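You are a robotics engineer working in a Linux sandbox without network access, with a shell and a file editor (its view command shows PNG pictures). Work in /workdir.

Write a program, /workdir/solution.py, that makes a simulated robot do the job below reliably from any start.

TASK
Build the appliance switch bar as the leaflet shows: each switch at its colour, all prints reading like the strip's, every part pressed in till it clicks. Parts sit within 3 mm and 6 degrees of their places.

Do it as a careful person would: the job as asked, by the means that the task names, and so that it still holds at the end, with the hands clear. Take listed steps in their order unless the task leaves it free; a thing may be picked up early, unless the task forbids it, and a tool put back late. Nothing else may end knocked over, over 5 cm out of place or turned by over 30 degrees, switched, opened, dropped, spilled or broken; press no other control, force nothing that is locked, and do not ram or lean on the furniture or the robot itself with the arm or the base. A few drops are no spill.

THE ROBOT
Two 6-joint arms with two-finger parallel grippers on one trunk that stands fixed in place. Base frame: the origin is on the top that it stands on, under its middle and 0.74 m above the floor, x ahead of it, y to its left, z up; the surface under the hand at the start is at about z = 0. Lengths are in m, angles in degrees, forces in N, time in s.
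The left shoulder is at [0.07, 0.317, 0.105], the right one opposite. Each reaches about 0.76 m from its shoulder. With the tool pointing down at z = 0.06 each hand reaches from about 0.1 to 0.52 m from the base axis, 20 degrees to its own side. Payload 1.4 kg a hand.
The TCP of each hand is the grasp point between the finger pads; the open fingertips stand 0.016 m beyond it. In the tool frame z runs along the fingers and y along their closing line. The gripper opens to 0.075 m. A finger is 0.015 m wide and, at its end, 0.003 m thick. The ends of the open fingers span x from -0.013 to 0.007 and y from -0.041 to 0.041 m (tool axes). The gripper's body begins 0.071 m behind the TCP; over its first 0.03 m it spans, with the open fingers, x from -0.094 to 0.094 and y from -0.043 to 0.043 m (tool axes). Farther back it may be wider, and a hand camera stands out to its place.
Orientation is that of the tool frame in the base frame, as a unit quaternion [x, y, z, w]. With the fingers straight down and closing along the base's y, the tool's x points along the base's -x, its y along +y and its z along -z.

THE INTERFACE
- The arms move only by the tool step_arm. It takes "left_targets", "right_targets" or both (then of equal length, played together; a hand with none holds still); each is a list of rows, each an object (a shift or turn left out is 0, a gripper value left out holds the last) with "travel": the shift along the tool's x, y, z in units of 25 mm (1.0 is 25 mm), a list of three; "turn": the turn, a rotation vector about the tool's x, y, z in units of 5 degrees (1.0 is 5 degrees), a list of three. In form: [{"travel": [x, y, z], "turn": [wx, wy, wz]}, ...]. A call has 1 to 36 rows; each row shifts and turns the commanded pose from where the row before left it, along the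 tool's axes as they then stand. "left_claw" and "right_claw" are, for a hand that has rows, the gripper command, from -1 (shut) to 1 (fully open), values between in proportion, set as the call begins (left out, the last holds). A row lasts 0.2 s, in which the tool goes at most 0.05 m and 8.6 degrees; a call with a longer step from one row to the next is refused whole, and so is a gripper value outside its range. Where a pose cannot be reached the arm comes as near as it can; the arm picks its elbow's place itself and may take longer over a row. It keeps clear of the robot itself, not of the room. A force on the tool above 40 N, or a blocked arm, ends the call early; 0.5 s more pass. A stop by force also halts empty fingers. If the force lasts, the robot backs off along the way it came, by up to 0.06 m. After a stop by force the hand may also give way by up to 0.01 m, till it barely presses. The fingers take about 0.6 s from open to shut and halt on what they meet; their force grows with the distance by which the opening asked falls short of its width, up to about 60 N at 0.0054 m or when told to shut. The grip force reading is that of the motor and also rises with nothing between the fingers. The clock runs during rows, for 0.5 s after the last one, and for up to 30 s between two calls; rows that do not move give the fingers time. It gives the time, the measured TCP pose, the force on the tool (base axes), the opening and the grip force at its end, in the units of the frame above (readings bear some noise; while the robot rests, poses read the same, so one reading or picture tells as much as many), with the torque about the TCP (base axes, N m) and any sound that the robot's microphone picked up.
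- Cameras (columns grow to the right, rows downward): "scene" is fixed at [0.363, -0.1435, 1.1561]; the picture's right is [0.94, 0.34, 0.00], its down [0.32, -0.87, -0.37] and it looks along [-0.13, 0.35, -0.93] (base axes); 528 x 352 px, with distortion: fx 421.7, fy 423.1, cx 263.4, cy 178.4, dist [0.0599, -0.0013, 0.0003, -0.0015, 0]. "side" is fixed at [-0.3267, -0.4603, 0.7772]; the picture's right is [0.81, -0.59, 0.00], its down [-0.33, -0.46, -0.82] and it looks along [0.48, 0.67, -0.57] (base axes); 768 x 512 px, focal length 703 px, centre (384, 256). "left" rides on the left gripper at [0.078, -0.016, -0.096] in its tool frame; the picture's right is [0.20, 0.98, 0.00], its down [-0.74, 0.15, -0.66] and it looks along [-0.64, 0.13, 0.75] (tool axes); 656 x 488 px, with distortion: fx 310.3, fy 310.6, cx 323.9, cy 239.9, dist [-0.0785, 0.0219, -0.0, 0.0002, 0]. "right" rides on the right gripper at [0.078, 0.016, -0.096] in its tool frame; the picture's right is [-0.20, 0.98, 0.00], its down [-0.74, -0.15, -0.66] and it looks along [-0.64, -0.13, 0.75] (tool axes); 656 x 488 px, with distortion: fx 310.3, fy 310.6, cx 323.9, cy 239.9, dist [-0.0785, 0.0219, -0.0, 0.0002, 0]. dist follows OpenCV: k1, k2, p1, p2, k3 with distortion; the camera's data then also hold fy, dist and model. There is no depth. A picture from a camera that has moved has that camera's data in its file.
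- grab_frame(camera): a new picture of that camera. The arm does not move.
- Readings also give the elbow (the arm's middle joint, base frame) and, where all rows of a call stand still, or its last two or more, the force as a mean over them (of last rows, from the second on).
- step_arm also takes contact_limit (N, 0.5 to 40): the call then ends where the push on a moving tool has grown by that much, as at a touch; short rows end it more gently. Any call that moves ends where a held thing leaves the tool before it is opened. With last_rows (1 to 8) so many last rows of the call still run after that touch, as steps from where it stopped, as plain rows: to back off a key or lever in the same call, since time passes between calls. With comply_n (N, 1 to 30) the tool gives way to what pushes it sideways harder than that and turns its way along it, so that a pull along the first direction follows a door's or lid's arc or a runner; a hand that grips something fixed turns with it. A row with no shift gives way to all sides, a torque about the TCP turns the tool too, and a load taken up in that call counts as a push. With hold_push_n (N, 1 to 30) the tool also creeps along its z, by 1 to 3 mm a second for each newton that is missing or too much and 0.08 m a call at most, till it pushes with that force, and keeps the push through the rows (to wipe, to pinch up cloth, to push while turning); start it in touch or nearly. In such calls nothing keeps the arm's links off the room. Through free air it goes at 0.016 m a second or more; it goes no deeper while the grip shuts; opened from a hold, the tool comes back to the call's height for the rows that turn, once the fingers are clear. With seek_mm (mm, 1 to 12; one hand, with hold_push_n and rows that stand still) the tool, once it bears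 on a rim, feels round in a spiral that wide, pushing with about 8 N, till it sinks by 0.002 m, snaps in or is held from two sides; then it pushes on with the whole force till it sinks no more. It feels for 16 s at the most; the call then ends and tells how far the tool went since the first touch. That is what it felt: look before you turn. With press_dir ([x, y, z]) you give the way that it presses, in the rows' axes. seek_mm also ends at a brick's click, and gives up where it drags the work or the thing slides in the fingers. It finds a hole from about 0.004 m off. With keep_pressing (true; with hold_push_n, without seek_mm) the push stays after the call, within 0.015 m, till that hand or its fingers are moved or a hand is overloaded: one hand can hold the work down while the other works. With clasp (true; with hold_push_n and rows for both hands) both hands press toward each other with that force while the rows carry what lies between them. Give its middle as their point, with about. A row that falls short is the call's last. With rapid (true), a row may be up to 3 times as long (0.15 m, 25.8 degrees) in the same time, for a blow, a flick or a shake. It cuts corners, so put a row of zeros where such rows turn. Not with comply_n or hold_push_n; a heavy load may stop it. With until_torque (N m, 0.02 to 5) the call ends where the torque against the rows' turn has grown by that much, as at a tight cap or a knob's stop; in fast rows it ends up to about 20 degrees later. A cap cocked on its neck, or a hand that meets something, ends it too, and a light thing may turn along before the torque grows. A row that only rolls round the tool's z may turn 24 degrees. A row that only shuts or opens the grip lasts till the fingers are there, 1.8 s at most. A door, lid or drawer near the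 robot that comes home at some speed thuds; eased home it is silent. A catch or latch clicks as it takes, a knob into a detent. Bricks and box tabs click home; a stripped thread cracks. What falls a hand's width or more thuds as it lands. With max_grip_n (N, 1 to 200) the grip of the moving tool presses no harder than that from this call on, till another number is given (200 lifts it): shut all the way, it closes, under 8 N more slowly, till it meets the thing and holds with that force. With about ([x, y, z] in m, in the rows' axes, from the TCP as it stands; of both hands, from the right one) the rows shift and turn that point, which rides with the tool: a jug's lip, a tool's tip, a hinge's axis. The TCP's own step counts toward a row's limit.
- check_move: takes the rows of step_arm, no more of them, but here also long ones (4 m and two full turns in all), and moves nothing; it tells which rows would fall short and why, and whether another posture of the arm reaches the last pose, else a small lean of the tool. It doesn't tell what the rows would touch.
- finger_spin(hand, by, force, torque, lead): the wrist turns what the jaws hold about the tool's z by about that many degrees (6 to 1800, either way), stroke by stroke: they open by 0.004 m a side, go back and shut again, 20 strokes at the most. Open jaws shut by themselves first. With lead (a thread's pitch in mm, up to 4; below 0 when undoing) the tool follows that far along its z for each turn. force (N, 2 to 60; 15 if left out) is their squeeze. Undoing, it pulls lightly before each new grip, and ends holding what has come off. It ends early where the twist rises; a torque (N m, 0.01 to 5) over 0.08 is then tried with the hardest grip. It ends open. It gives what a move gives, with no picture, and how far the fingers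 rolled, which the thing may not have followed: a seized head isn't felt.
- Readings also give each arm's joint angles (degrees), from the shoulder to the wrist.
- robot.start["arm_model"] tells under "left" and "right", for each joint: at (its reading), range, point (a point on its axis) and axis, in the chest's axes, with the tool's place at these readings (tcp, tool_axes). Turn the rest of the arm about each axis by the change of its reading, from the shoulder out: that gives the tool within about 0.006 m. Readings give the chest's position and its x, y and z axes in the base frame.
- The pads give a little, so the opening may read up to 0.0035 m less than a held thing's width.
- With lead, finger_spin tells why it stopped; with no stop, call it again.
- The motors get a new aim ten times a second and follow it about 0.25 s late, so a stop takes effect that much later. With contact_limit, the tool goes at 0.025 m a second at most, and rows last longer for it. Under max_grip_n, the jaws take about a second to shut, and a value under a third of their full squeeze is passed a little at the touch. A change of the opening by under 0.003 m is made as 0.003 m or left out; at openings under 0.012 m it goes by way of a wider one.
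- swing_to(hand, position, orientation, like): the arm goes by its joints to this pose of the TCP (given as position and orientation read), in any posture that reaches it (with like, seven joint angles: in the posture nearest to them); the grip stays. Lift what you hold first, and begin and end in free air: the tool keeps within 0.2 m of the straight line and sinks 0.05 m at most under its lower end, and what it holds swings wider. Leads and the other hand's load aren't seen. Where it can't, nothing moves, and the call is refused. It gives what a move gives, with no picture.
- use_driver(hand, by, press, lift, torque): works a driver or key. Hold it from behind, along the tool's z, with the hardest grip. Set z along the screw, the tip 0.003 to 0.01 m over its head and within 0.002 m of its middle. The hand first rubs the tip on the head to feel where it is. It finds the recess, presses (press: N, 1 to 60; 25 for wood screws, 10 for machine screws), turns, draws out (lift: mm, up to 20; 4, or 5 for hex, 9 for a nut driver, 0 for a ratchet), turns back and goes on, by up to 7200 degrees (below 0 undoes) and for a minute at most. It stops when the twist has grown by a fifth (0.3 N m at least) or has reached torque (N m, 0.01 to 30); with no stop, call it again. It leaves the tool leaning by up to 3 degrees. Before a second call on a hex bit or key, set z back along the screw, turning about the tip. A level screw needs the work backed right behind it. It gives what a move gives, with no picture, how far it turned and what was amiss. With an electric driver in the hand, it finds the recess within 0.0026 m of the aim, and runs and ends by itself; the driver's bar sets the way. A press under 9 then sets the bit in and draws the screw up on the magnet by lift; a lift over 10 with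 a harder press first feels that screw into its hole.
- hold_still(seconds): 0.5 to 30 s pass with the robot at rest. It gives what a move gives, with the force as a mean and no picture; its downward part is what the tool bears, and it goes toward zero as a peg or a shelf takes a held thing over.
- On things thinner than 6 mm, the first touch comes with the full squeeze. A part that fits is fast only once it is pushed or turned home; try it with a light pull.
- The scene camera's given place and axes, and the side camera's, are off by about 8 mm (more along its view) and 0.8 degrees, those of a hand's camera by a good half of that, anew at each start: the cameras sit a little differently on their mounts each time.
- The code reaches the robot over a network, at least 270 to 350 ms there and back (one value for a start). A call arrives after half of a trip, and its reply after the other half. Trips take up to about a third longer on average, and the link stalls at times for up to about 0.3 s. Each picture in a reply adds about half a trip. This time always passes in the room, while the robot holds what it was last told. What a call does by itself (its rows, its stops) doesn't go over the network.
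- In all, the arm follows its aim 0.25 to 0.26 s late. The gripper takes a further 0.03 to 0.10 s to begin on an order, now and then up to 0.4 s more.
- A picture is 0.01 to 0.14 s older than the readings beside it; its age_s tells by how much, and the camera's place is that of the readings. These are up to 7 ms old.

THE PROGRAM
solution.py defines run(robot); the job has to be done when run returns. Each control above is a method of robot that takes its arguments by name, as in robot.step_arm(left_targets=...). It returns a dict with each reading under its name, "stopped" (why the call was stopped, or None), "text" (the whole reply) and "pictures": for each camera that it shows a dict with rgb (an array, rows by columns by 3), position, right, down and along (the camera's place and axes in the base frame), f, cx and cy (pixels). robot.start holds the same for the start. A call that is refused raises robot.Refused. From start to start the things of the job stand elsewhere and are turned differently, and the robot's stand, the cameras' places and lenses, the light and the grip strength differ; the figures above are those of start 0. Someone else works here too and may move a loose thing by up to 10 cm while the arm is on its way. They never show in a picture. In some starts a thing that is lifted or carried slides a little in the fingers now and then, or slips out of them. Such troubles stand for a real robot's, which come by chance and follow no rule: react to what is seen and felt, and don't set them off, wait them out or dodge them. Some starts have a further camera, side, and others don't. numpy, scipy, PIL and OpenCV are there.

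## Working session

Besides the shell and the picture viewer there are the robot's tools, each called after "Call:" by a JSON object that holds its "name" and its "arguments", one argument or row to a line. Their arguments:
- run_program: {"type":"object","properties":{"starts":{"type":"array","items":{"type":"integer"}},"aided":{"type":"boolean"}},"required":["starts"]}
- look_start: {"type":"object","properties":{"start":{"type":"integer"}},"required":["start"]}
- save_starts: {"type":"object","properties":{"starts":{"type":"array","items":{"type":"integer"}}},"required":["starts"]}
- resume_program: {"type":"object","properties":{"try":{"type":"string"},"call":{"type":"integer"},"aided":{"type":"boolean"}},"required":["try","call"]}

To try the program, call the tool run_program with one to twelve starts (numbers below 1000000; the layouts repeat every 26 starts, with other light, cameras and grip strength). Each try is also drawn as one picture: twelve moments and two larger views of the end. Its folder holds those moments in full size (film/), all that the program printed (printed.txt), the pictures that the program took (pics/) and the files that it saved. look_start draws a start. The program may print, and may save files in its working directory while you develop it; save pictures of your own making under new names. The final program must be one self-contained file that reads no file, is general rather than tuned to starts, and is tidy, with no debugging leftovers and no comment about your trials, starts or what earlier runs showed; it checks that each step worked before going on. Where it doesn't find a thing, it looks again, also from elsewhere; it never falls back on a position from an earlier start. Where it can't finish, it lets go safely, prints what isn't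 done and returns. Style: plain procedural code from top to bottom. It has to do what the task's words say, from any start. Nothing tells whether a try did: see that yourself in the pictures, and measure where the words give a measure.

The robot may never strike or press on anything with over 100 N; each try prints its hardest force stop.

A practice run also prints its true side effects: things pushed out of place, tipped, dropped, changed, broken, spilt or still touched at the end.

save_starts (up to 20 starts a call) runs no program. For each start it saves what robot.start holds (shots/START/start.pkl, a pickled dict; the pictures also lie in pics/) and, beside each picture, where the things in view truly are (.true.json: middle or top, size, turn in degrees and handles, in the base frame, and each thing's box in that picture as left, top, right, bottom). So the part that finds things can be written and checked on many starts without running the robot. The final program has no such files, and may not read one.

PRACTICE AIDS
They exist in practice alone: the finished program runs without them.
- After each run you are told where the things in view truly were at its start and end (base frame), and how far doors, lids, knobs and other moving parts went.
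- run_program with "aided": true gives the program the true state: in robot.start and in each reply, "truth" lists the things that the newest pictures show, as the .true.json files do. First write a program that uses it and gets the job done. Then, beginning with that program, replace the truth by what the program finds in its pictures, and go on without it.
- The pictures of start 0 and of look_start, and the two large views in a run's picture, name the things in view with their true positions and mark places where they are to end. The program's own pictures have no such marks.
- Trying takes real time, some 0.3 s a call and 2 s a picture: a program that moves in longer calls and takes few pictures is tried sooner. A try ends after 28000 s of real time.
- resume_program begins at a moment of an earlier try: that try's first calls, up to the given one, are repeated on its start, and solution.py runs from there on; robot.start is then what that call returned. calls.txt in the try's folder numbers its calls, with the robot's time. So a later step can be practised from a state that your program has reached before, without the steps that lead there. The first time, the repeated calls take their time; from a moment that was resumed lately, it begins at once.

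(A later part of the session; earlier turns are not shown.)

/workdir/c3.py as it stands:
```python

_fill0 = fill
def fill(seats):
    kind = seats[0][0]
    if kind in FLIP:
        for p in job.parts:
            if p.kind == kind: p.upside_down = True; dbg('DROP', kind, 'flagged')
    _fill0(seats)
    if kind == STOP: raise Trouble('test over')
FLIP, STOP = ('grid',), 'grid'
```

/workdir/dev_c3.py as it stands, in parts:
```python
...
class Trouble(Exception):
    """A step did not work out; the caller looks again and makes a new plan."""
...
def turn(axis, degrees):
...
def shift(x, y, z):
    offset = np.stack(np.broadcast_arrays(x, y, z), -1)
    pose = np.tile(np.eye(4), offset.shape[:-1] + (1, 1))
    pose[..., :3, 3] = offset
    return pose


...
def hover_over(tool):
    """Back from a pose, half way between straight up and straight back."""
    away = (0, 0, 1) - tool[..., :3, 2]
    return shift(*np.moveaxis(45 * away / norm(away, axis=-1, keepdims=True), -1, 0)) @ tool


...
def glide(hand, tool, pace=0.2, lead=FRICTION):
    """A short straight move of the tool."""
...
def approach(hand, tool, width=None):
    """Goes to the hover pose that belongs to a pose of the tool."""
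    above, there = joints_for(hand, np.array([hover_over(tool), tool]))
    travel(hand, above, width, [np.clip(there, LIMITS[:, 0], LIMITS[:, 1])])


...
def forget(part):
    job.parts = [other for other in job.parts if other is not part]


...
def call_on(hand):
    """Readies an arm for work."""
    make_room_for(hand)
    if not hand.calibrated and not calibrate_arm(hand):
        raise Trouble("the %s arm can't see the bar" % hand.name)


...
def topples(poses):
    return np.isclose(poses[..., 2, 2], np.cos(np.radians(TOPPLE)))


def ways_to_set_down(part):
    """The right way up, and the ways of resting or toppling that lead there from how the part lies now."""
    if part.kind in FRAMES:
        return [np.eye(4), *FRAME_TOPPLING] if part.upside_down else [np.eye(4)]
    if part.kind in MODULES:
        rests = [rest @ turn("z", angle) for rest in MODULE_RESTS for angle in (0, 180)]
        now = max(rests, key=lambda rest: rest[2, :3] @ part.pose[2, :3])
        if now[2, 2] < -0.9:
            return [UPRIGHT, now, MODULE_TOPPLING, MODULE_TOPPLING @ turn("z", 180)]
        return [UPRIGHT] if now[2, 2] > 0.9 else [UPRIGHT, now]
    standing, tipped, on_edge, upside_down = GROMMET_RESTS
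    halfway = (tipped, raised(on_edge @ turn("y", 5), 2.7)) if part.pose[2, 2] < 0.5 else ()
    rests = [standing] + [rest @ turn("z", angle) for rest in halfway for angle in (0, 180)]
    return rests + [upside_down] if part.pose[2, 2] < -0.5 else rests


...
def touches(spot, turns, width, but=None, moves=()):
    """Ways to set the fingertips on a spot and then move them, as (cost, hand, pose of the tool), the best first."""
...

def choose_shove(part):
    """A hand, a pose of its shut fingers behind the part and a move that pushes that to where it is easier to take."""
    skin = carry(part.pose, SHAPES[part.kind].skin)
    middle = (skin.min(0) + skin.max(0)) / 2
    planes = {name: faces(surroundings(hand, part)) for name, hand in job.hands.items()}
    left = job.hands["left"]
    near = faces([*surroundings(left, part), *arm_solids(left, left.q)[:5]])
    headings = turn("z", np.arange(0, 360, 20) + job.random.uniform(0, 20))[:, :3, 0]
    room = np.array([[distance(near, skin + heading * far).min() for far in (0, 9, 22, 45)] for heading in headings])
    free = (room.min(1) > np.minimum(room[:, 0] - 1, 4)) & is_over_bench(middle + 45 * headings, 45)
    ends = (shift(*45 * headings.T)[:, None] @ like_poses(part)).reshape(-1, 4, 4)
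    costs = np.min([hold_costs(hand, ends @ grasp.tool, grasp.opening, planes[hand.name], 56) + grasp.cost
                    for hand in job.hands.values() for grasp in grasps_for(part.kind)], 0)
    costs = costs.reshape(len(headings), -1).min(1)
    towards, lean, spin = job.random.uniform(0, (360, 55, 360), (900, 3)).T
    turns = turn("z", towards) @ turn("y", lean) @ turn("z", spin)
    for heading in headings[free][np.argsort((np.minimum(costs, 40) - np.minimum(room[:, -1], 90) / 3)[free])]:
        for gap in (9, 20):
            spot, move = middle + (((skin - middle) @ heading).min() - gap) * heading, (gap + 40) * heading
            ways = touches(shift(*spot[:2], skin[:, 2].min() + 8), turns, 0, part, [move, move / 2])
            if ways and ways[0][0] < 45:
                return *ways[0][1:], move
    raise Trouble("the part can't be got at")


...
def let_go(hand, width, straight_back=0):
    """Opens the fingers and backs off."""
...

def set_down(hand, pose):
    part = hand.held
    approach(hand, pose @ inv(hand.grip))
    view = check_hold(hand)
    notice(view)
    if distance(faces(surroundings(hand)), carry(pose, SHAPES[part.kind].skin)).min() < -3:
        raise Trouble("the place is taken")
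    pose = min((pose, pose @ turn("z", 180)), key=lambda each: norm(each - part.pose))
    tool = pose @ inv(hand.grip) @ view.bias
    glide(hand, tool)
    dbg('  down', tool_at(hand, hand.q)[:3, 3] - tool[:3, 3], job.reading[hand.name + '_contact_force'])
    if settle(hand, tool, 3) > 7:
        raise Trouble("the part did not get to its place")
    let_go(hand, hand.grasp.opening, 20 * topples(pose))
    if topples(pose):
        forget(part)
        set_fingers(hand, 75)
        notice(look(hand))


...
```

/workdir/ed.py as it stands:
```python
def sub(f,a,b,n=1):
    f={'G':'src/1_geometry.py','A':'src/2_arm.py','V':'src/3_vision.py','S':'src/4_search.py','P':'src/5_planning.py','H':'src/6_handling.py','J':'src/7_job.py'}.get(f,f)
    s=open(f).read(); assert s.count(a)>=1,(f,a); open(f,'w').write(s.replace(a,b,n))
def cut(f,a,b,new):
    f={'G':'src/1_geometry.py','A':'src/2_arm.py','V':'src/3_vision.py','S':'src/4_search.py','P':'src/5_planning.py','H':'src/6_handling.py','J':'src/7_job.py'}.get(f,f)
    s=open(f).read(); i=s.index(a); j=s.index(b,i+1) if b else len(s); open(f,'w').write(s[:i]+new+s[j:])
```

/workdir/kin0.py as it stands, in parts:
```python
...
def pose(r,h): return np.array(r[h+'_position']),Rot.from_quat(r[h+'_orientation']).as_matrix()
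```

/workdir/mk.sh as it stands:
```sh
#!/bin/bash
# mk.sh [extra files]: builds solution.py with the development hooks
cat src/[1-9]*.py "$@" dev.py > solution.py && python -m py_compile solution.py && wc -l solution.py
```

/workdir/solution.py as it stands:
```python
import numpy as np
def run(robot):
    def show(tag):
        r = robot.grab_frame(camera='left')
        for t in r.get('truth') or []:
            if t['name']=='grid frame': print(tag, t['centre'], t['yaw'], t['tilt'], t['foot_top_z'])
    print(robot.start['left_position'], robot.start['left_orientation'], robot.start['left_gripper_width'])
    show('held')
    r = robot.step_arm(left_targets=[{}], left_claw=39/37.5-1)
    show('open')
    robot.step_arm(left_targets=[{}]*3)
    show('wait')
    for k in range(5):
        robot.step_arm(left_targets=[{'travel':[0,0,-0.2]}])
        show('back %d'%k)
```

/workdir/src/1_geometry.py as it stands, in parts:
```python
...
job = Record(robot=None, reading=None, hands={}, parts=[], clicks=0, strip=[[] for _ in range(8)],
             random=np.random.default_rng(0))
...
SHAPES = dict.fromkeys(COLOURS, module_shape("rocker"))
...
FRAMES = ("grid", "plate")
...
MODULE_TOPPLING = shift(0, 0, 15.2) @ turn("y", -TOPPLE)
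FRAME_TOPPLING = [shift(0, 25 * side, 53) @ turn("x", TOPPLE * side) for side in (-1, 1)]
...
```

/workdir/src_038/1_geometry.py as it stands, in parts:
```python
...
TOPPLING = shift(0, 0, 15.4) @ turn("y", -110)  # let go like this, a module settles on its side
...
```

```bash
cd /workdir; cat ed.py; diff -r src_038 src | head -330
```

```text
def sub(f,a,b,n=1):
    f={'G':'src/1_geometry.py','A':'src/2_arm.py','V':'src/3_vision.py','S':'src/4_search.py','P':'src/5_planning.py','H':'src/6_handling.py','J':'src/7_job.py'}.get(f,f)
    s=open(f).read(); assert s.count(a)>=1,(f,a); open(f,'w').write(s.replace(a,b,n))
def cut(f,a,b,new):
    f={'G':'src/1_geometry.py','A':'src/2_arm.py','V':'src/3_vision.py','S':'src/4_search.py','P':'src/5_planning.py','H':'src/6_handling.py','J':'src/7_job.py'}.get(f,f)
    s=open(f).read(); i=s.index(a); j=s.index(b,i+1) if b else len(s); open(f,'w').write(s[:i]+new+s[j:])
diff -r src_038/1_geometry.py src/1_geometry.py
230d229
< TOPPLING = shift(0, 0, 15.4) @ turn("y", -110)  # let go like this, a module settles on its side
234a234,238
> # Let go like this, a module settles on its side and a frame on its other face.
> TOPPLE = 106
> MODULE_TOPPLING = shift(0, 0, 15.2) @ turn("y", -TOPPLE)
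> FRAME_TOPPLING = [shift(0, 25 * side, 53) @ turn("x", TOPPLE * side) for side in (-1, 1)]
> RAILS = lattice(np.arange(-120, 121, 20), (-23.5, 23.5), [GRID_THICK])
diff -r src_038/3_vision.py src/3_vision.py
299a300,303
> def is_grey(colours):
>     return (colours[..., 0] < 1.3 * colours[..., 2] + 2) & ~is_bench(colours)
> 
> 
301c305
<     """Whether the picture has the part's colour where it would be: white on a module's top, black on a grommet."""
---
>     """Whether the picture has the part's colour where it would be: a frame is grey, a grommet black, a module white."""
303,304c307,308
<         return True
<     if kind == "grommet":
---
>         points = carry(pose, RAILS)
>     elif kind == "grommet":
316a321,322
>     if kind in FRAMES:
>         return is_grey(colours).mean() > 0.45
354c360,361
<     return Record(kind=kind, pose=pose, score=score, fitted=False, evidence=0, failures=0, misses=0)
---
>     return Record(kind=kind, pose=pose, score=score, fitted=False, evidence=0, failures=0, misses=0,
>                   upside_down=False)
475a483,487
> def is_edge_on(view, poses):
>     rays = view.camera[:3, 3] - poses[..., :3, 3]
>     return (rays * poses[..., :3, 2]).sum(-1) < 0.4 * norm(rays, axis=-1)
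> 
> 
479,480c491,492
<     levels = (0, 12, 24, 36, BOX_TOP, 62)
<     places = lattice(np.arange(BENCH[0] + 100, BENCH[1] - 100, 5), np.arange(-150, BENCH[3], 5), levels)
---
>     levels = (0, 10, 20, 30, 40, 50, 60, 70)
>     places = lattice(np.arange(*BENCH[:2], 8), np.arange(*BENCH[2:], 5), levels)
483,484c495,496
<     found = []
<     for roll in (0, -20, 20, -40, 40, -60, 60) if len(places) else ():
---
>     gaps, found = np.minimum(distance(planes, places + (0, 0, 2)), places[:, 2]), []
>     for roll in (0, -12, 12, -24, 24, -40, 40, -60, 60, -80, 80) if len(places) > 500 else ():
486,489c498,503
<         for angle in range(-90, 90, 4):
<             poses = shift(*places.T) @ turn("z", angle) @ turn("x", roll)
<             scores = rate(view, shape, poses, 9, most=60)
<             likely = [k for k in np.argsort(-scores)[:160:4] if could_lie(kind, poses[k], planes, 10)]
---
>         for angle in range(-90, 90, 3):
>             poses = shift(*places[(gaps > -1) & (gaps < 25 + abs(roll) / 4)].T) @ turn("z", angle) @ turn("x", roll)
>             scores = rate(view, shape, poses, 9, most=60) - is_edge_on(view, poses)
>             best = np.argsort(-scores)[:500]
>             scores[best] += is_grey(colours_at(view, project(view, RAILS, poses[best]))).mean(1) / 2
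>             likely = [k for k in np.argsort(-scores)[:40:2] if could_lie(kind, poses[k], planes, 9)]
492c506
<         results = [fit(view, shape, pose, pose, (6, 6, 8, 8, 5, 3), screens, tries=1) for _, pose in guesses[:12]]
---
>         results = [fit(view, shape, pose, pose, (8, 6, 8, 10, 5, 3), screens, 0.8, 1) for _, pose in guesses[:12]]
494,495c508,510
<                   and result.score > 0.68 and could_lie(kind, result.pose, planes, 2.8 + view.doubt[2])]
<         if found and best_of(found).score > 0.8:
---
>                   and result.score > 0.75 and could_lie(kind, result.pose, planes, 3.5 + view.doubt[2])
>                   and looks_right(view, kind, result.pose, screens) and not is_edge_on(view, result.pose)]
>         if found and best_of(found).score > 0.85:
diff -r src_038/5_planning.py src/5_planning.py
31a32,36
>         inner, outer = SHAPES[kind].solids[-1, :2, 0]
>         for end, tilt in lattice((-1, 1), (0, -22, 22, -36, 36, -44, 44, -47.5, 47.5)):
>             end_bar = shift(end * (inner + outer) / 2, tilt / 10, 5 + abs(tilt) / 14) @ turn("z", 90)
>             pair = grasp_pair(end_bar, tilt, outer - inner, 14, (1.3, 0, 13), 6)
>             grasps += [grasp for grasp in pair if grasp.tool[2, 0] < 0.5]
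69c74,78
<                  hold_costs(hand, tools[~plan.is_seat], grasp.opening, planes, 56, least)]
---
>                  hold_costs(hand, tools[~plan.is_seat], grasp.opening, planes, 66, least)]
> 
> 
> def topples(poses):
>     return np.isclose(poses[..., 2, 2], np.cos(np.radians(TOPPLE)))
73c82,84
<     """Upright, and the ways of resting that lead there from how the module or grommet lies now."""
---
>     """The right way up, and the ways of resting or toppling that lead there from how the part lies now."""
>     if part.kind in FRAMES:
>         return [np.eye(4), *FRAME_TOPPLING] if part.upside_down else [np.eye(4)]
78c89
<             return [UPRIGHT, now, TOPPLING, TOPPLING @ turn("z", 180)]
---
>             return [UPRIGHT, now, MODULE_TOPPLING, MODULE_TOPPLING @ turn("z", 180)]
88,91c99,100
<     if part.kind in FRAMES:
<         places = shift((-155, 0, 155), 135, 12)
<         others = [other for other in job.parts if other.kind in FRAMES and not other.fitted and other is not part]
<         return places[[all(norm((place - other.pose)[:3, 3]) > 280 for other in others) for place in places]]
---
>     hand, is_frame, effort = job.hands["left"], part.kind in FRAMES, min(part.failures, 4)
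>     planes = faces([*surroundings(hand, part), *arm_solids(hand, hand.q)[:5]])
93,94c102,105
<     hand = job.hands["left"]
<     room = distance(faces([*surroundings(hand, part), *arm_solids(hand, hand.q)[:5]]), spots)
---
>     turns = turn("z", np.arange(-85, 86, 10) if is_frame else np.arange(0, 360, 20))
>     spines = spots[:, None, None] + carry(turns, lattice(np.arange(-120, 121, 40) if is_frame else [0], [0], [0]))
>     rooms = (distance(planes, spines.reshape(-1, 3)).reshape(spines.shape[:3]) * is_over_bench(spines, 10)).min(2)
>     free = rooms > 45 - 3 * effort
96c107
<     merit = 2.5 * np.minimum(room, 90) + 60 * is_over_bench(spots, 130) - detour
---
>     merit = 2.5 * np.minimum(rooms.max(1), 90) + 60 * is_over_bench(spots, 130) - detour
98,102c109,113
<     for spot in spots[room > 45][np.argsort(-merit[room > 45])]:
<         if len(chosen) < 9 + 3 * min(part.failures, 4) and all(norm(spot - other) > 65 for other in chosen):
<             chosen.append(spot)
<     turned = np.concatenate([turn("z", np.arange(0, 360, 20)) @ rest for rest in ways_to_set_down(part)])
<     return np.concatenate([shift(x, y, 0) @ turned for x, y, _ in chosen])
---
>     for k in np.argsort(-merit):
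>         is_apart = all(norm(spots[k] - spots[other]) > (45 if is_frame else 65) for other in chosen)
>         if free[k].any() and is_apart and len(chosen) < 9 + 3 * effort + 30 * part.upside_down:
>             chosen.append(k)
>     return [shift(*spots[k, :2], 0) @ turns[free[k]] @ rest for k in chosen for rest in ways_to_set_down(part)]
107,108c118,119
<     seats = seat @ turn("z", np.arange(0, 360, 90 if part.kind == "grommet" else 360))
<     poses = np.r_[seats, resting_places(part, seat)]
---
>     seats = seat @ turn("z", np.arange(0, 360, 90 if part.kind == "grommet" else 360))[:0 if part.upside_down else None]
>     poses = np.concatenate([seats, *resting_places(part, seat)])
111a123
>     dearest += 14 * part.upside_down + 5 * (part.kind in FRAMES)
115,116c127
<     topples = np.isclose(poses[:, 2, 2], TOPPLING[2, 2])
<     plan.to_go = np.select([plan.is_seat, topples], [0, 100 + detour], np.inf)
---
>     plan.to_go = np.select([plan.is_seat, topples(poses)], [0, 100 + detour], np.inf)
diff -r src_038/6_handling.py src/6_handling.py
17c17,18
<     result = slid if slid.score > steady.score + 0.1 else steady
---
>     is_telling = part.kind not in FRAMES or not is_edge_on(view, slid.pose)
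>     result = slid if is_telling and slid.score > steady.score + 0.1 else steady
65c66
< def let_go(hand, width):
---
> def let_go(hand, width, straight_back=0):
69a71,72
>     if straight_back:
>         glide(hand, tool_at(hand, hand.q) @ shift(0, 0, -straight_back))
86,87c89,90
<     let_go(hand, hand.grasp.opening)
<     if part.kind in MODULES and at_rest(part) is None:
---
>     let_go(hand, hand.grasp.opening, 20 * topples(pose))
>     if topples(pose):
94,95c97,102
<     lowest = carry(hand.source, load_points(hand))[:, 2].min()
<     set_down(hand, raised(hand.source @ hand.grip, max(0, -lowest)))
---
>     """Sets the held part down where it came from, or as far above that as it now needs."""
>     planes, points = faces(surroundings(hand)), carry(hand.source, load_points(hand))
>     height = max(0, -points[:, 2].min())
>     while height < 40 and distance(planes, points + (0, 0, height)).min() < -1.5:
>         height += 1
>     set_down(hand, raised(hand.source @ hand.grip, height))
diff -r src_038/7_job.py src/7_job.py
87a88,89
>         # A frame looks alike from both sides, but clicks only one way up.
>         part.upside_down = part.kind in FRAMES and not has_clicked()
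```

```bash
cd /workdir; cat src/4_search.py; cat p4.py
```

```text
# ---------------------------------------------------------------- looking round

def park(hand):
    """Folds the arm where it is, then swings it aside."""
    anchor(hand)
    follow(hand, [np.r_[hand.aim[0], FOLDED[1:5], hand.aim[5]], hand.aside])


def make_room_for(hand):
    other = job.hands["right" if hand.name == "left" else "left"]
    if np.abs(other.q - other.aside).max() > 5:
        travel(other, other.aside)


def reach_any(hand, postures):
    """Goes to the first of some postures that there is a clear way to."""
    for q in postures[:4]:
        try:
            travel(hand, q, 75)
            return True
        except Trouble:
            continue
    return False


def viewpoints(hand, target, ranges, margin=20):
    """Clear postures from which the hand's camera sees a point, the nearest first."""
    angle, tilt, reach = lattice(np.arange(0, 360, 15), (-25, -12, 0, 12, 25), ranges).T
    sight = np.outer(reach, (-0.33, 0.05 * hand.side, 0.94)) + hand.mount[:3, 3]
    q = joints_for(hand, shift(*target) @ turn("z", angle) @ turn("y", tilt) @ DOWN @ shift(*-sight.T))
    q = q[slack(q) > 1]
    if len(q):
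        planes = faces(surroundings(hand))
        q = q[clearance(hand, q, planes, 75, load_points(hand)) > margin]
        eyes = (tool_at(hand, q) @ hand.mount)[:, :3, 3]
        q = q[[not hidden(planes, [np.add(target, (0, 0, 20))], eye)[0] for eye in eyes]]
    return q[np.argsort(norm((q - hand.q) * EFFORT, axis=1))]


def view_from(hand, q):
    """The view that the hand's camera would have in a posture, without its picture."""
    tool = tool_at(hand, q)
    return Record(camera=tool @ hand.mount, lens=hand.lens, size=hand.size, screens=carry(tool, gripper_solids(75)))


def find_bar():
    """Finds the bar roughly, and with that where the arms stand in its frame."""
    hand = job.hands["left"]
    for swing in (None, -10, -45, 25):
        if swing is None:
            view = make_view(take_picture("scene"))
        else:
            follow(hand, [np.array([swing, -25, 115, 85, 0, 0.0])])
            view = make_view(take_picture("left"), hand.read @ hand.mount)
        result = search_bar(view)
        if result is not None and result.score > 0.4:
            heading = np.degrees(np.arctan2(result.pose[1, 0], result.pose[0, 0]))
            level = shift(*result.pose[:2, 3], 0) @ turn("z", heading)
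            for each in job.hands.values():
                each.stand, each.errors, each.doubt = inv(level) @ each.foot, 0 * ERROR_SIZES, np.diag(ERROR_SIZES ** 2)
                # The tool itself is nearly where it is read, whatever the joints' offsets.
                q = np.array([0, 15, 100, 65, 0, 0.0])
                learn(each, q, tool_at(each, q), np.diag(np.square([14, 14, 5, 30, 30, 30])))
            if calibrate_arm(hand):
                return
    raise Trouble("the bar was not found")


def calibrate_arm(hand):
    """Looks at the bar from unlike postures."""
    make_room_for(hand)
    nearest = np.clip(hand.stand[0, 3], -70, 100)
    tried, sights = [], 0
    for attempt in range(10):
        target = (nearest + (job.random.uniform(-50, 50) if attempt else 0), 0, 40)
        q = viewpoints(hand, target, (190, 230) if attempt < 5 else (190, 240, 290), 25 if sights else 45 - 2 * attempt)
        if len(q):
            novelty = np.min([norm(q - old, axis=1) for old in tried], 0) if tried else -norm(q[:, 4:], axis=1)
            reach_any(hand, q[np.argsort(0.2 * norm(q - hand.q, axis=1) - np.minimum(novelty, 70))])
            tried.append(hand.q)
            sights += look(hand).placed
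            hand.calibrated = sights >= 2
        if sights == 4:
            break
    hand.usable = hand.calibrated
    return hand.calibrated


def call_on(hand):
    """Readies an arm for work."""
    make_room_for(hand)
    if not hand.calibrated and not calibrate_arm(hand):
        raise Trouble("the %s arm can't see the bar" % hand.name)


def explore(found, around=None, fallen=None):
    """Looks over the bench, or the part of it round a place, till found() holds.
    Failing that, the pictures are searched for a part of the fallen kind in any pose."""
    cells = lattice(np.arange(BENCH[0] + 20, BENCH[1] - 40, 30), np.arange(BENCH[2] + 50, BENCH[3] - 20, 30), [20])
    if around is not None:
        cells = cells[norm(cells[:, :2] - around[:2], axis=1) < 130]
    cells[distance(BAR.planes, cells) < 8, 2] = 62
    for hand in job.hands.values():
        cells = cells[distance(faces(arm_solids(hand, hand.q)[:5]), cells) > 8]
    views = []
    for hand, reach in zip(job.hands.values(), (570, 520)):
        for _ in range(20):
            mine = norm(cells[:, :2] - hand.stand[:2, 3], axis=1) < reach
            if found() or not mine.any():
                break
            if not hand.calibrated and not calibrate_arm(hand):
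                break
            make_room_for(hand)
            first = np.argmin(np.where(mine, norm(cells - tool_at(hand, hand.q)[:3, 3], axis=1), np.inf))
            target = cells[mine & (norm(cells - cells[first], axis=1) < 150)].mean(0)
            choices = viewpoints(hand, target, (240, 280))[:60]
            if not len(choices):
                choices = viewpoints(hand, cells[first], (180, 240, 300))[:60]
            gains = [in_plain_sight(view_from(hand, q), cells).sum() for q in choices]
            if reach_any(hand, choices[np.argsort(-np.divide(gains, 150 + norm((choices - hand.q) * EFFORT, axis=1)))]):
                view = look(hand)
                notice(view)
                view.edge_maps.clear()
                views.append(view)
                seen = in_plain_sight(view, cells) & ~hidden(faces([*BAR.solids, *LEAFLETS]), cells, view.camera[:3, 3])
            else:
                seen = np.zeros(len(cells), bool)
            cells = cells[~seen & ((np.arange(len(cells)) != first) | (seen.sum() > 3))]
    if views and fallen in (*MODULES, "grommet") and not found():
        fits = []
        for view in views:
            fits += [(view, part) for part in search_fallen(view, fallen, screens_for(view)) if is_new(part)]
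            view.edge_maps.clear()
        if fits:
            view, part = max(fits, key=lambda pair: pair[1].score)
            adopt(view, [part])
        dbg('  FALLEN', fallen, found() and (job.parts[-1].pose[:3, 3], job.parts[-1].pose[2, :3], job.parts[-1].score))
    return found()


def get_ready(robot):
    job.robot, job.reading = robot, robot.start
    for name in ("left", "right"):
        set_up_hand(name)
    take_reading(robot.start)
    for hand in job.hands.values():
        view = make_view(robot.start["pictures"][hand.name])
        hand.lens, hand.size = view.lens, view.size
        known = calibrate_mount(hand, view)
        park(hand)
        if not known:
            calibrate_mount(hand, make_view(take_picture(hand.name)))
    find_bar()
    # The frames are looked for on the rack first. Like every part, they are taken only where they are then seen.
    job.parts += [new_part(kind, pose, 0) for kind, pose in RACK_PLACES.items()]
from pv import *
import time
def chain_(part,seat):
    s=''
    for stepn in range(12):
        t=time.time(); plan=make_plan(part,seat); hand,g=choose_grasp(part,plan)
        if hand is None:
            s+=' n'; part.failures+=1
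            if s.endswith('n n n n'): break
            continue
        hand.held,hand.grasp,hand.grip=part,g,inv(g.tool)
        i=choose_place(hand,plan,True); hand.held=None
        s+=' [%s%d %.0fs]'%(hand.name[0],g.cost,time.time()-t)
        if i is None: s+='?'; break
        if plan.is_seat[i]: s+='S'; break
        part.pose=plan.poses[i]; s+='(%d,%d,%d)'%(*part.pose[:2,3],np.degrees(np.arctan2(part.pose[1,0],part.pose[0,0])))
        if topples(part.pose):
            s+='T'; part.upside_down=False; a=np.degrees(np.arctan2(part.pose[1,0],part.pose[0,0])); side=np.sign(part.pose[2,1])
            part.pose=shift(*part.pose[:2,3],0)@turn('z',a)@shift(0,-28*side,0)
    return s
runs=sorted(glob.glob('runs/037*'))+['runs/038_start95']
for d in runs[int(sys.argv[1])::2]:
  L=load(d[5:])
  for kind,seat in (('grid',shift(0,0,BOX_TOP+0.6)),('plate',shift(0,0,BOX_TOP+8.8))):
    ks=[k for k,e in enumerate(L) if any(h and p.kind==kind for p,h in zip(e['parts'],e['held']))]
    if not ks: continue
    for ud in (True,):
        v=restore(pickle.loads(pickle.dumps(L[ks[0]-1:ks[0]])),0)
        for h in job.hands.values(): h.held=None; h.barred=np.full((1,6),999.)
        for p in job.parts: p.upside_down=False
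        part=[p for p in job.parts if p.kind==kind][0]; part.upside_down=ud
        if ud: part.pose=seat; part.failures=1
        print(d[5:],kind,chain_(part,seat),flush=True)
```

```bash
cd /workdir; export OMP_NUM_THREADS=1; rm -rf src_042; cp -r src src_042; python - <<'E'
from ed import *
cut('G','# Let go like this, a module settles','RAILS =','TOPPLING = shift(0, 0, 15.2) @ turn("y", -106)  # let go like this, a module settles on its side\n')
sub('P','(0, -22, 22, -36, 36, -44, 44, -47.5, 47.5)','(0, -22, 22, -41, 41, -44, 44)')
sub('P','grasp.opening, planes, 66, least)','grasp.opening, planes, 56, least)')
cut('P','def topples(poses):','def ways_to','''def topples(part, poses):
    """Whether the part is set down in these poses only to fall, or be pushed, on to another face."""
    return poses[..., 2, 2] < 0.3 if part.kind in FRAMES else np.isclose(poses[..., 2, 2], TOPPLING[2, 2])


''')
sub('P','''        return [np.eye(4), *FRAME_TOPPLING] if part.upside_down else [np.eye(4)]
''','''        on_edge = [shift(0, 25 * side, SHAPES[part.kind].skin[:, 1].max()) @ turn("x", 90 * side) for side in (-1, 1)]
        return [np.eye(4), *on_edge] if part.upside_down else [np.eye(4)]
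''')
sub('P','MODULE_TOPPLING, MODULE_TOPPLING @','TOPPLING, TOPPLING @')
sub('P','topples(poses)], [0','topples(part, poses)], [0')
sub('P','''def choose_shove(part):''','''def any_leans():
    towards, lean, spin = job.random.uniform(0, (360, 55, 360), (900, 3)).T
    return turn("z", towards) @ turn("y", lean) @ turn("z", spin)


def choose_shove(part):''')
sub('P','''    towards, lean, spin = job.random.uniform(0, (360, 55, 360), (900, 3)).T
    turns = turn("z", towards) @ turn("y", lean) @ turn("z", spin)
    for heading''','''    for heading''')
sub('P','skin[:, 2].min() + 8), turns, 0,','skin[:, 2].min() + 8), any_leans(), 0,')
sub('H','''    let_go(hand, hand.grasp.opening, 20 * topples(pose))
    if topples(pose):
        forget(part)
''','''    let_go(hand, hand.grasp.opening, 20 * topples(part, pose))
    if topples(part, pose):
        hand = push_over(part) if part.kind in FRAMES else hand
        forget(part)
''')
sub('H','''def set_down(hand, pose):''','''def push_over(frame):
    """Pushes a frame that stands on its long edge over, so that its faces change places. Gives the hand that did it."""
    move = 42 * frame.pose[:3, 2] * (1, 1, 0)
    spot = frame.pose[:3, 3] - move / 2 + (0, 0, 15)
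    for _, hand, tool in touches(shift(*spot), any_leans(), 0, frame, [move, move / 2])[:1]:
        dbg('PUSH OVER', hand.name, spot, move)
        call_on(hand)
        approach(hand, tool, 0)
        for goal in (tool, shift(*move) @ tool, shift(*move) @ hover_over(tool)):
            glide(hand, goal)
        return hand
    raise Trouble("the frame can't be pushed over")


def set_down(hand, pose):''')
E
sed -i 's/topples(part.pose)/topples(part,part.pose)/' p4.py; grep -n topples p3.py; (python p4.py 0 > o0.txt &  python p4.py 1 > o1.txt; wait); cat o0.txt o1.txt
```

```text
037_start100 grid  [l14 2s](-230,-282,-25)T [l5 1s]S
037_start100 plate  [l5 6s](-240,-100,-55) [l14 5s](-157,-95,-5)T [l5 1s]S
037_start90 grid  [l14 3s](-274,-160,-35)T [l5 1s]S
037_start90 plate  [l5 6s](-240,-100,-65) [l14 5s](-177,-95,-5)T [l5 1s]S
037_start92 grid  [l14 2s](146,-144,14)T [l5 1s]S
037_start92 plate  [l5 4s](-340,20,85) [l14 3s](-397,42,-45)T [l5 1s]S
037_start94 grid  [l14 2s](-370,-242,-25)T [l5 1s]S
037_start96 grid  [l14 2s](-290,-262,-25)T [l5 1s]S
037_start96 plate  [l5 6s](-240,-100,-55) [l14 5s](-177,-95,-5)T [l5 1s]S
037_start98 grid  [l14 2s](-273,-264,14)T [l5 1s]S
037_start98 plate  [l5 6s](-240,-100,-65) [l14 5s](-157,-95,-5)T [l5 1s]S
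038_start95 grid  [l14 2s](190,-162,25)T [l5 1s]S
038_start95 plate  [l5 4s](-340,0,85) [l14 4s](-400,25,-55)T [l5 1s]S
037_start88 grid  [l14 2s](277,-157,45)T [l5 1s]S
037_start88 plate  [l5 6s](-240,-100,-65) [l14 5s](-197,-95,-5)T [l5 1s]S
037_start91 grid  [l14 2s](-286,-284,-14)T [l5 1s]S
037_start91 plate  [l5 6s](-240,-100,-65) [l14 5s](-157,-95,-5)T [l5 1s]S
037_start93 grid  n [l14 2s](-37,-284,5)T [l5 1s]S
037_start93 plate  [l5 4s](-380,20,75) [l14 4s](-397,42,-45)T [l9 1s]S
037_start95 grid  [l14 2s](190,-162,25)T [l5 1s]S
037_start97 grid  [l5 2s](240,-140,65) [r14 2s](173,-184,-14)T [l9 1s]S
037_start97 plate  [l5 6s](-240,-100,-65) [l14 5s](-177,-95,-5)T [l5 1s]S
037_start99 grid  [l14 2s](-254,-240,-35)T [l5 1s]S
037_start99 plate  [l5 6s](-240,-100,-65) [l14 5s](-157,-95,-5)T [l5 1s]S
```

```bash
cd /workdir; ./mk.sh c3.py
```

```text
2023 solution.py
```

Call:
{"name": "run_program", "arguments": {
  "starts": [100,96,97,88],
  "aided": true
}}

```text
start 100: the program ran to its end; ended at 572 s after 279 calls; force stops 0; side effects: none; picture: runs/044_start100/film.png
truly, at the start (base frame, m): cable grommet middle [0.213, 0.157, 0.008], turned -133.0 degrees; cable grommet middle [0.413, -0.035, 0.008], turned -36.0 degrees; grid frame middle [0.423, 0.472, 0.017], turned -90.0 degrees; red oven switch module middle [0.271, -0.011, 0.012], turned -136.0 degrees; blue fridge switch module middle [0.218, 0.551, 0.012], turned -37.0 degrees; green washer switch module middle [0.301, 0.514, 0.012], turned 152.0 degrees; yellow hood switch module middle [0.221, 0.655, 0.012], turned -133.0 degrees; fuse module middle [0.305, 0.608, 0.012], turned -124.0 degrees; fuse module middle [0.37, 0.717, 0.012], turned -154.0 degrees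; fuse module middle [0.077, 0.075, 0.012], turned -150.0 degrees; fuse module middle [0.142, 0.313, 0.012], turned 105.0 degrees; clip-on face plate middle [0.42, 0.155, 0.017], turned -90.0 degrees; red tap valve middle [0.415, -0.25, 0.035], turned -90.0 degrees; cross handle middle [0.33, -0.265, 0.007], turned -100.0 degrees; blue tap valve middle [0.415, -0.18, 0.035], turned -90.0 degrees; spout bush middle [0.33, -0.175, 0.011], turned -90.0 degrees
truly, at the end (base frame, m): cable grommet middle [0.285, 0.25, 0.024], turned -148.0 degrees; cable grommet middle [0.285, 0.37, 0.024], turned 11.0 degrees; grid frame middle [0.285, 0.31, 0.053], turned -90.0 degrees; red oven switch module middle [0.271, -0.011, 0.012], turned -136.0 degrees; blue fridge switch module middle [0.218, 0.551, 0.012], turned -37.0 degrees; green washer switch module middle [0.301, 0.514, 0.012], turned 152.0 degrees; yellow hood switch module middle [0.221, 0.655, 0.012], turned -133.0 degrees; fuse module middle [0.305, 0.608, 0.012], turned -124.0 degrees; fuse module middle [0.37, 0.717, 0.012], turned -154.0 degrees; fuse module middle [0.077, 0.075, 0.012], turned -150.0 degrees; fuse module middle [0.142, 0.313, 0.012], turned 105.0 degrees; clip-on face plate middle [0.42, 0.155, 0.017], turned -90.0 degrees; pillar base ring middle [0.245, -0.275, 0.004], turned -90.0 degrees; cross handle middle [0.33, -0.265, 0.007], turned -100.0 degrees; blue index button middle [0.245, -0.2, 0.008], turned -90.0 degrees; spout bush middle [0.33, -0.175, 0.011], turned -90.0 degrees
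Not done, as test over: grid frame, switches, fuses, face plate.

start 96: the program ran to its end; ended at 871 s after 424 calls; force stops 0; side effects: none; picture: runs/044_start96/film.png
truly, at the start (base frame, m): cable grommet middle [0.269, -0.035, 0.008], turned -57.0 degrees; cable grommet middle [0.327, 0.089, 0.008], turned -161.0 degrees; grid frame middle [0.42, 0.465, 0.017], turned -90.0 degrees; red oven switch module middle [0.259, 0.082, 0.012], turned 168.0 degrees; blue fridge switch module middle [0.337, 0.606, 0.012], turned 158.0 degrees; green washer switch module middle [0.284, 0.686, 0.012], turned -102.0 degrees; yellow hood switch module middle [0.275, 0.517, 0.012], turned 30.0 degrees; fuse module middle [0.139, 0.472, 0.012], turned 46.0 degrees; fuse module middle [0.414, 0.669, 0.012], turned -2.0 degrees; fuse module middle [0.363, -0.077, 0.012], turned 57.0 degrees; fuse module middle [0.251, 0.592, 0.012], turned 48.0 degrees; clip-on face plate middle [0.42, 0.155, 0.017], turned -90.0 degrees; red tap valve middle [0.415, -0.25, 0.035], turned -90.0 degrees; cross handle middle [0.33, -0.265, 0.007], turned -100.0 degrees; blue tap valve middle [0.415, -0.18, 0.035], turned -90.0 degrees; spout bush middle [0.33, -0.175, 0.011], turned -90.0 degrees
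truly, at the end (base frame, m): cable grommet middle [0.285, 0.37, 0.024], turned 4.0 degrees; cable grommet middle [0.285, 0.25, 0.024], turned -115.0 degrees; grid frame middle [0.285, 0.31, 0.053], turned -90.0 degrees; red oven switch module middle [0.259, 0.082, 0.012], turned 168.0 degrees; blue fridge switch module middle [0.337, 0.606, 0.012], turned 158.0 degrees; green washer switch module middle [0.284, 0.686, 0.012], turned -102.0 degrees; yellow hood switch module middle [0.275, 0.517, 0.012], turned 30.0 degrees; fuse module middle [0.139, 0.472, 0.012], turned 46.0 degrees; fuse module middle [0.414, 0.669, 0.012], turned -2.0 degrees; fuse module middle [0.363, -0.077, 0.012], turned 57.0 degrees; fuse module middle [0.251, 0.592, 0.012], turned 48.0 degrees; clip-on face plate middle [0.42, 0.155, 0.017], turned -90.0 degrees; pillar base ring middle [0.245, -0.275, 0.004], turned -90.0 degrees; cross handle middle [0.33, -0.265, 0.007], turned -100.0 degrees; blue index button middle [0.245, -0.2, 0.008], turned -90.0 degrees; spout bush middle [0.33, -0.175, 0.011], turned -90.0 degrees
Not done, as no grid could be fitted: grid frame, switches, fuses, face plate.

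start 97: the program ran to its end; ended at 922 s after 452 calls; force stops 0; side effects: none; picture: runs/044_start97/film.png
truly, at the start (base frame, m): cable grommet middle [0.169, 0.238, 0.008], turned 169.0 degrees; cable grommet middle [0.286, 0.03, 0.008], turned -85.0 degrees; grid frame middle [0.42, 0.465, 0.017], turned -90.0 degrees; red oven switch module middle [0.343, -0.048, 0.012], turned -95.0 degrees; blue fridge switch module middle [0.206, 0.314, 0.012], turned 167.0 degrees; green washer switch module middle [0.28, 0.702, 0.012], turned -45.0 degrees; yellow hood switch module middle [0.039, 0.613, 0.012], turned 172.0 degrees; fuse module middle [0.236, 0.532, 0.012], turned 59.0 degrees; fuse module middle [0.135, 0.621, 0.012], turned -3.0 degrees; fuse module middle [0.255, 0.109, 0.012], turned -18.0 degrees; fuse module middle [0.306, 0.563, 0.012], turned 75.0 degrees; clip-on face plate middle [0.42, 0.155, 0.017], turned -90.0 degrees; red tap valve middle [0.415, -0.25, 0.035], turned -90.0 degrees; cross handle middle [0.33, -0.265, 0.007], turned -100.0 degrees; blue tap valve middle [0.415, -0.18, 0.035], turned -90.0 degrees; spout bush middle [0.33, -0.175, 0.011], turned -90.0 degrees
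truly, at the end (base frame, m): cable grommet middle [0.285, 0.37, 0.024], turned -115.0 degrees; cable grommet middle [0.285, 0.25, 0.024], turned -42.0 degrees; grid frame middle [0.285, 0.31, 0.053], turned -90.0 degrees; red oven switch module middle [0.343, -0.048, 0.012], turned -95.0 degrees; blue fridge switch module middle [0.206, 0.314, 0.012], turned 167.0 degrees; green washer switch module middle [0.28, 0.702, 0.012], turned -45.0 degrees; yellow hood switch module middle [0.039, 0.613, 0.012], turned 172.0 degrees; fuse module middle [0.236, 0.532, 0.012], turned 59.0 degrees; fuse module middle [0.135, 0.621, 0.012], turned -3.0 degrees; fuse module middle [0.255, 0.109, 0.012], turned -18.0 degrees; fuse module middle [0.306, 0.563, 0.012], turned 75.0 degrees; clip-on face plate middle [0.42, 0.155, 0.017], turned -90.0 degrees; pillar base ring middle [0.245, -0.275, 0.004], turned -90.0 degrees; cross handle middle [0.33, -0.265, 0.007], turned -100.0 degrees; blue index button middle [0.245, -0.2, 0.008], turned -90.0 degrees; spout bush middle [0.33, -0.175, 0.011], turned -90.0 degrees
Not done, as test over: grid frame, switches, fuses, face plate.

start 88: the program ran to its end; ended at 755 s after 382 calls; force stops 0; side effects: none; picture: runs/044_start88/film.png
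truly, at the start (base frame, m): cable grommet middle [0.28, 0.032, 0.008], turned -111.0 degrees; cable grommet middle [0.196, 0.202, 0.008], turned -129.0 degrees; grid frame middle [0.42, 0.465, 0.017], turned -90.0 degrees; red oven switch module middle [0.267, 0.125, 0.012], turned -75.0 degrees; blue fridge switch module middle [0.357, 0.646, 0.012], turned -50.0 degrees; green washer switch module middle [0.199, 0.494, 0.012], turned -7.0 degrees; yellow hood switch module middle [0.236, 0.636, 0.012], turned -64.0 degrees; fuse module middle [0.357, 0.718, 0.012], turned 165.0 degrees; fuse module middle [0.053, 0.487, 0.012], turned 68.0 degrees; fuse module middle [0.424, -0.086, 0.012], turned -86.0 degrees; fuse module middle [0.131, 0.723, 0.012], turned 24.0 degrees; clip-on face plate middle [0.42, 0.155, 0.017], turned -90.0 degrees; red tap valve middle [0.415, -0.25, 0.035], turned -90.0 degrees; cross handle middle [0.33, -0.265, 0.007], turned -100.0 degrees; blue tap valve middle [0.415, -0.18, 0.035], turned -90.0 degrees; spout bush middle [0.33, -0.175, 0.011], turned -90.0 degrees
truly, at the end (base frame, m): cable grommet middle [0.285, 0.37, 0.024], turned -73.0 degrees; cable grommet middle [0.285, 0.25, 0.024], turned -113.0 degrees; grid frame middle [0.285, 0.31, 0.053], turned -90.0 degrees; red oven switch module middle [0.267, 0.125, 0.012], turned -75.0 degrees; blue fridge switch module middle [0.357, 0.646, 0.012], turned -50.0 degrees; green washer switch module middle [0.199, 0.494, 0.012], turned -7.0 degrees; yellow hood switch module middle [0.236, 0.636, 0.012], turned -64.0 degrees; fuse module middle [0.357, 0.718, 0.012], turned 165.0 degrees; fuse module middle [0.053, 0.487, 0.012], turned 68.0 degrees; fuse module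 middle [0.424, -0.086, 0.012], turned -86.0 degrees; fuse module middle [0.131, 0.723, 0.012], turned 24.0 degrees; clip-on face plate middle [0.42, 0.155, 0.017], turned -90.0 degrees; pillar base ring middle [0.245, -0.275, 0.004], turned -90.0 degrees; cross handle middle [0.33, -0.265, 0.007], turned -100.0 degrees; blue index button middle [0.245, -0.2, 0.008], turned -90.0 degrees; spout bush middle [0.33, -0.175, 0.011], turned -90.0 degrees
Not done, as test over: grid frame, switches, fuses, face plate.
```

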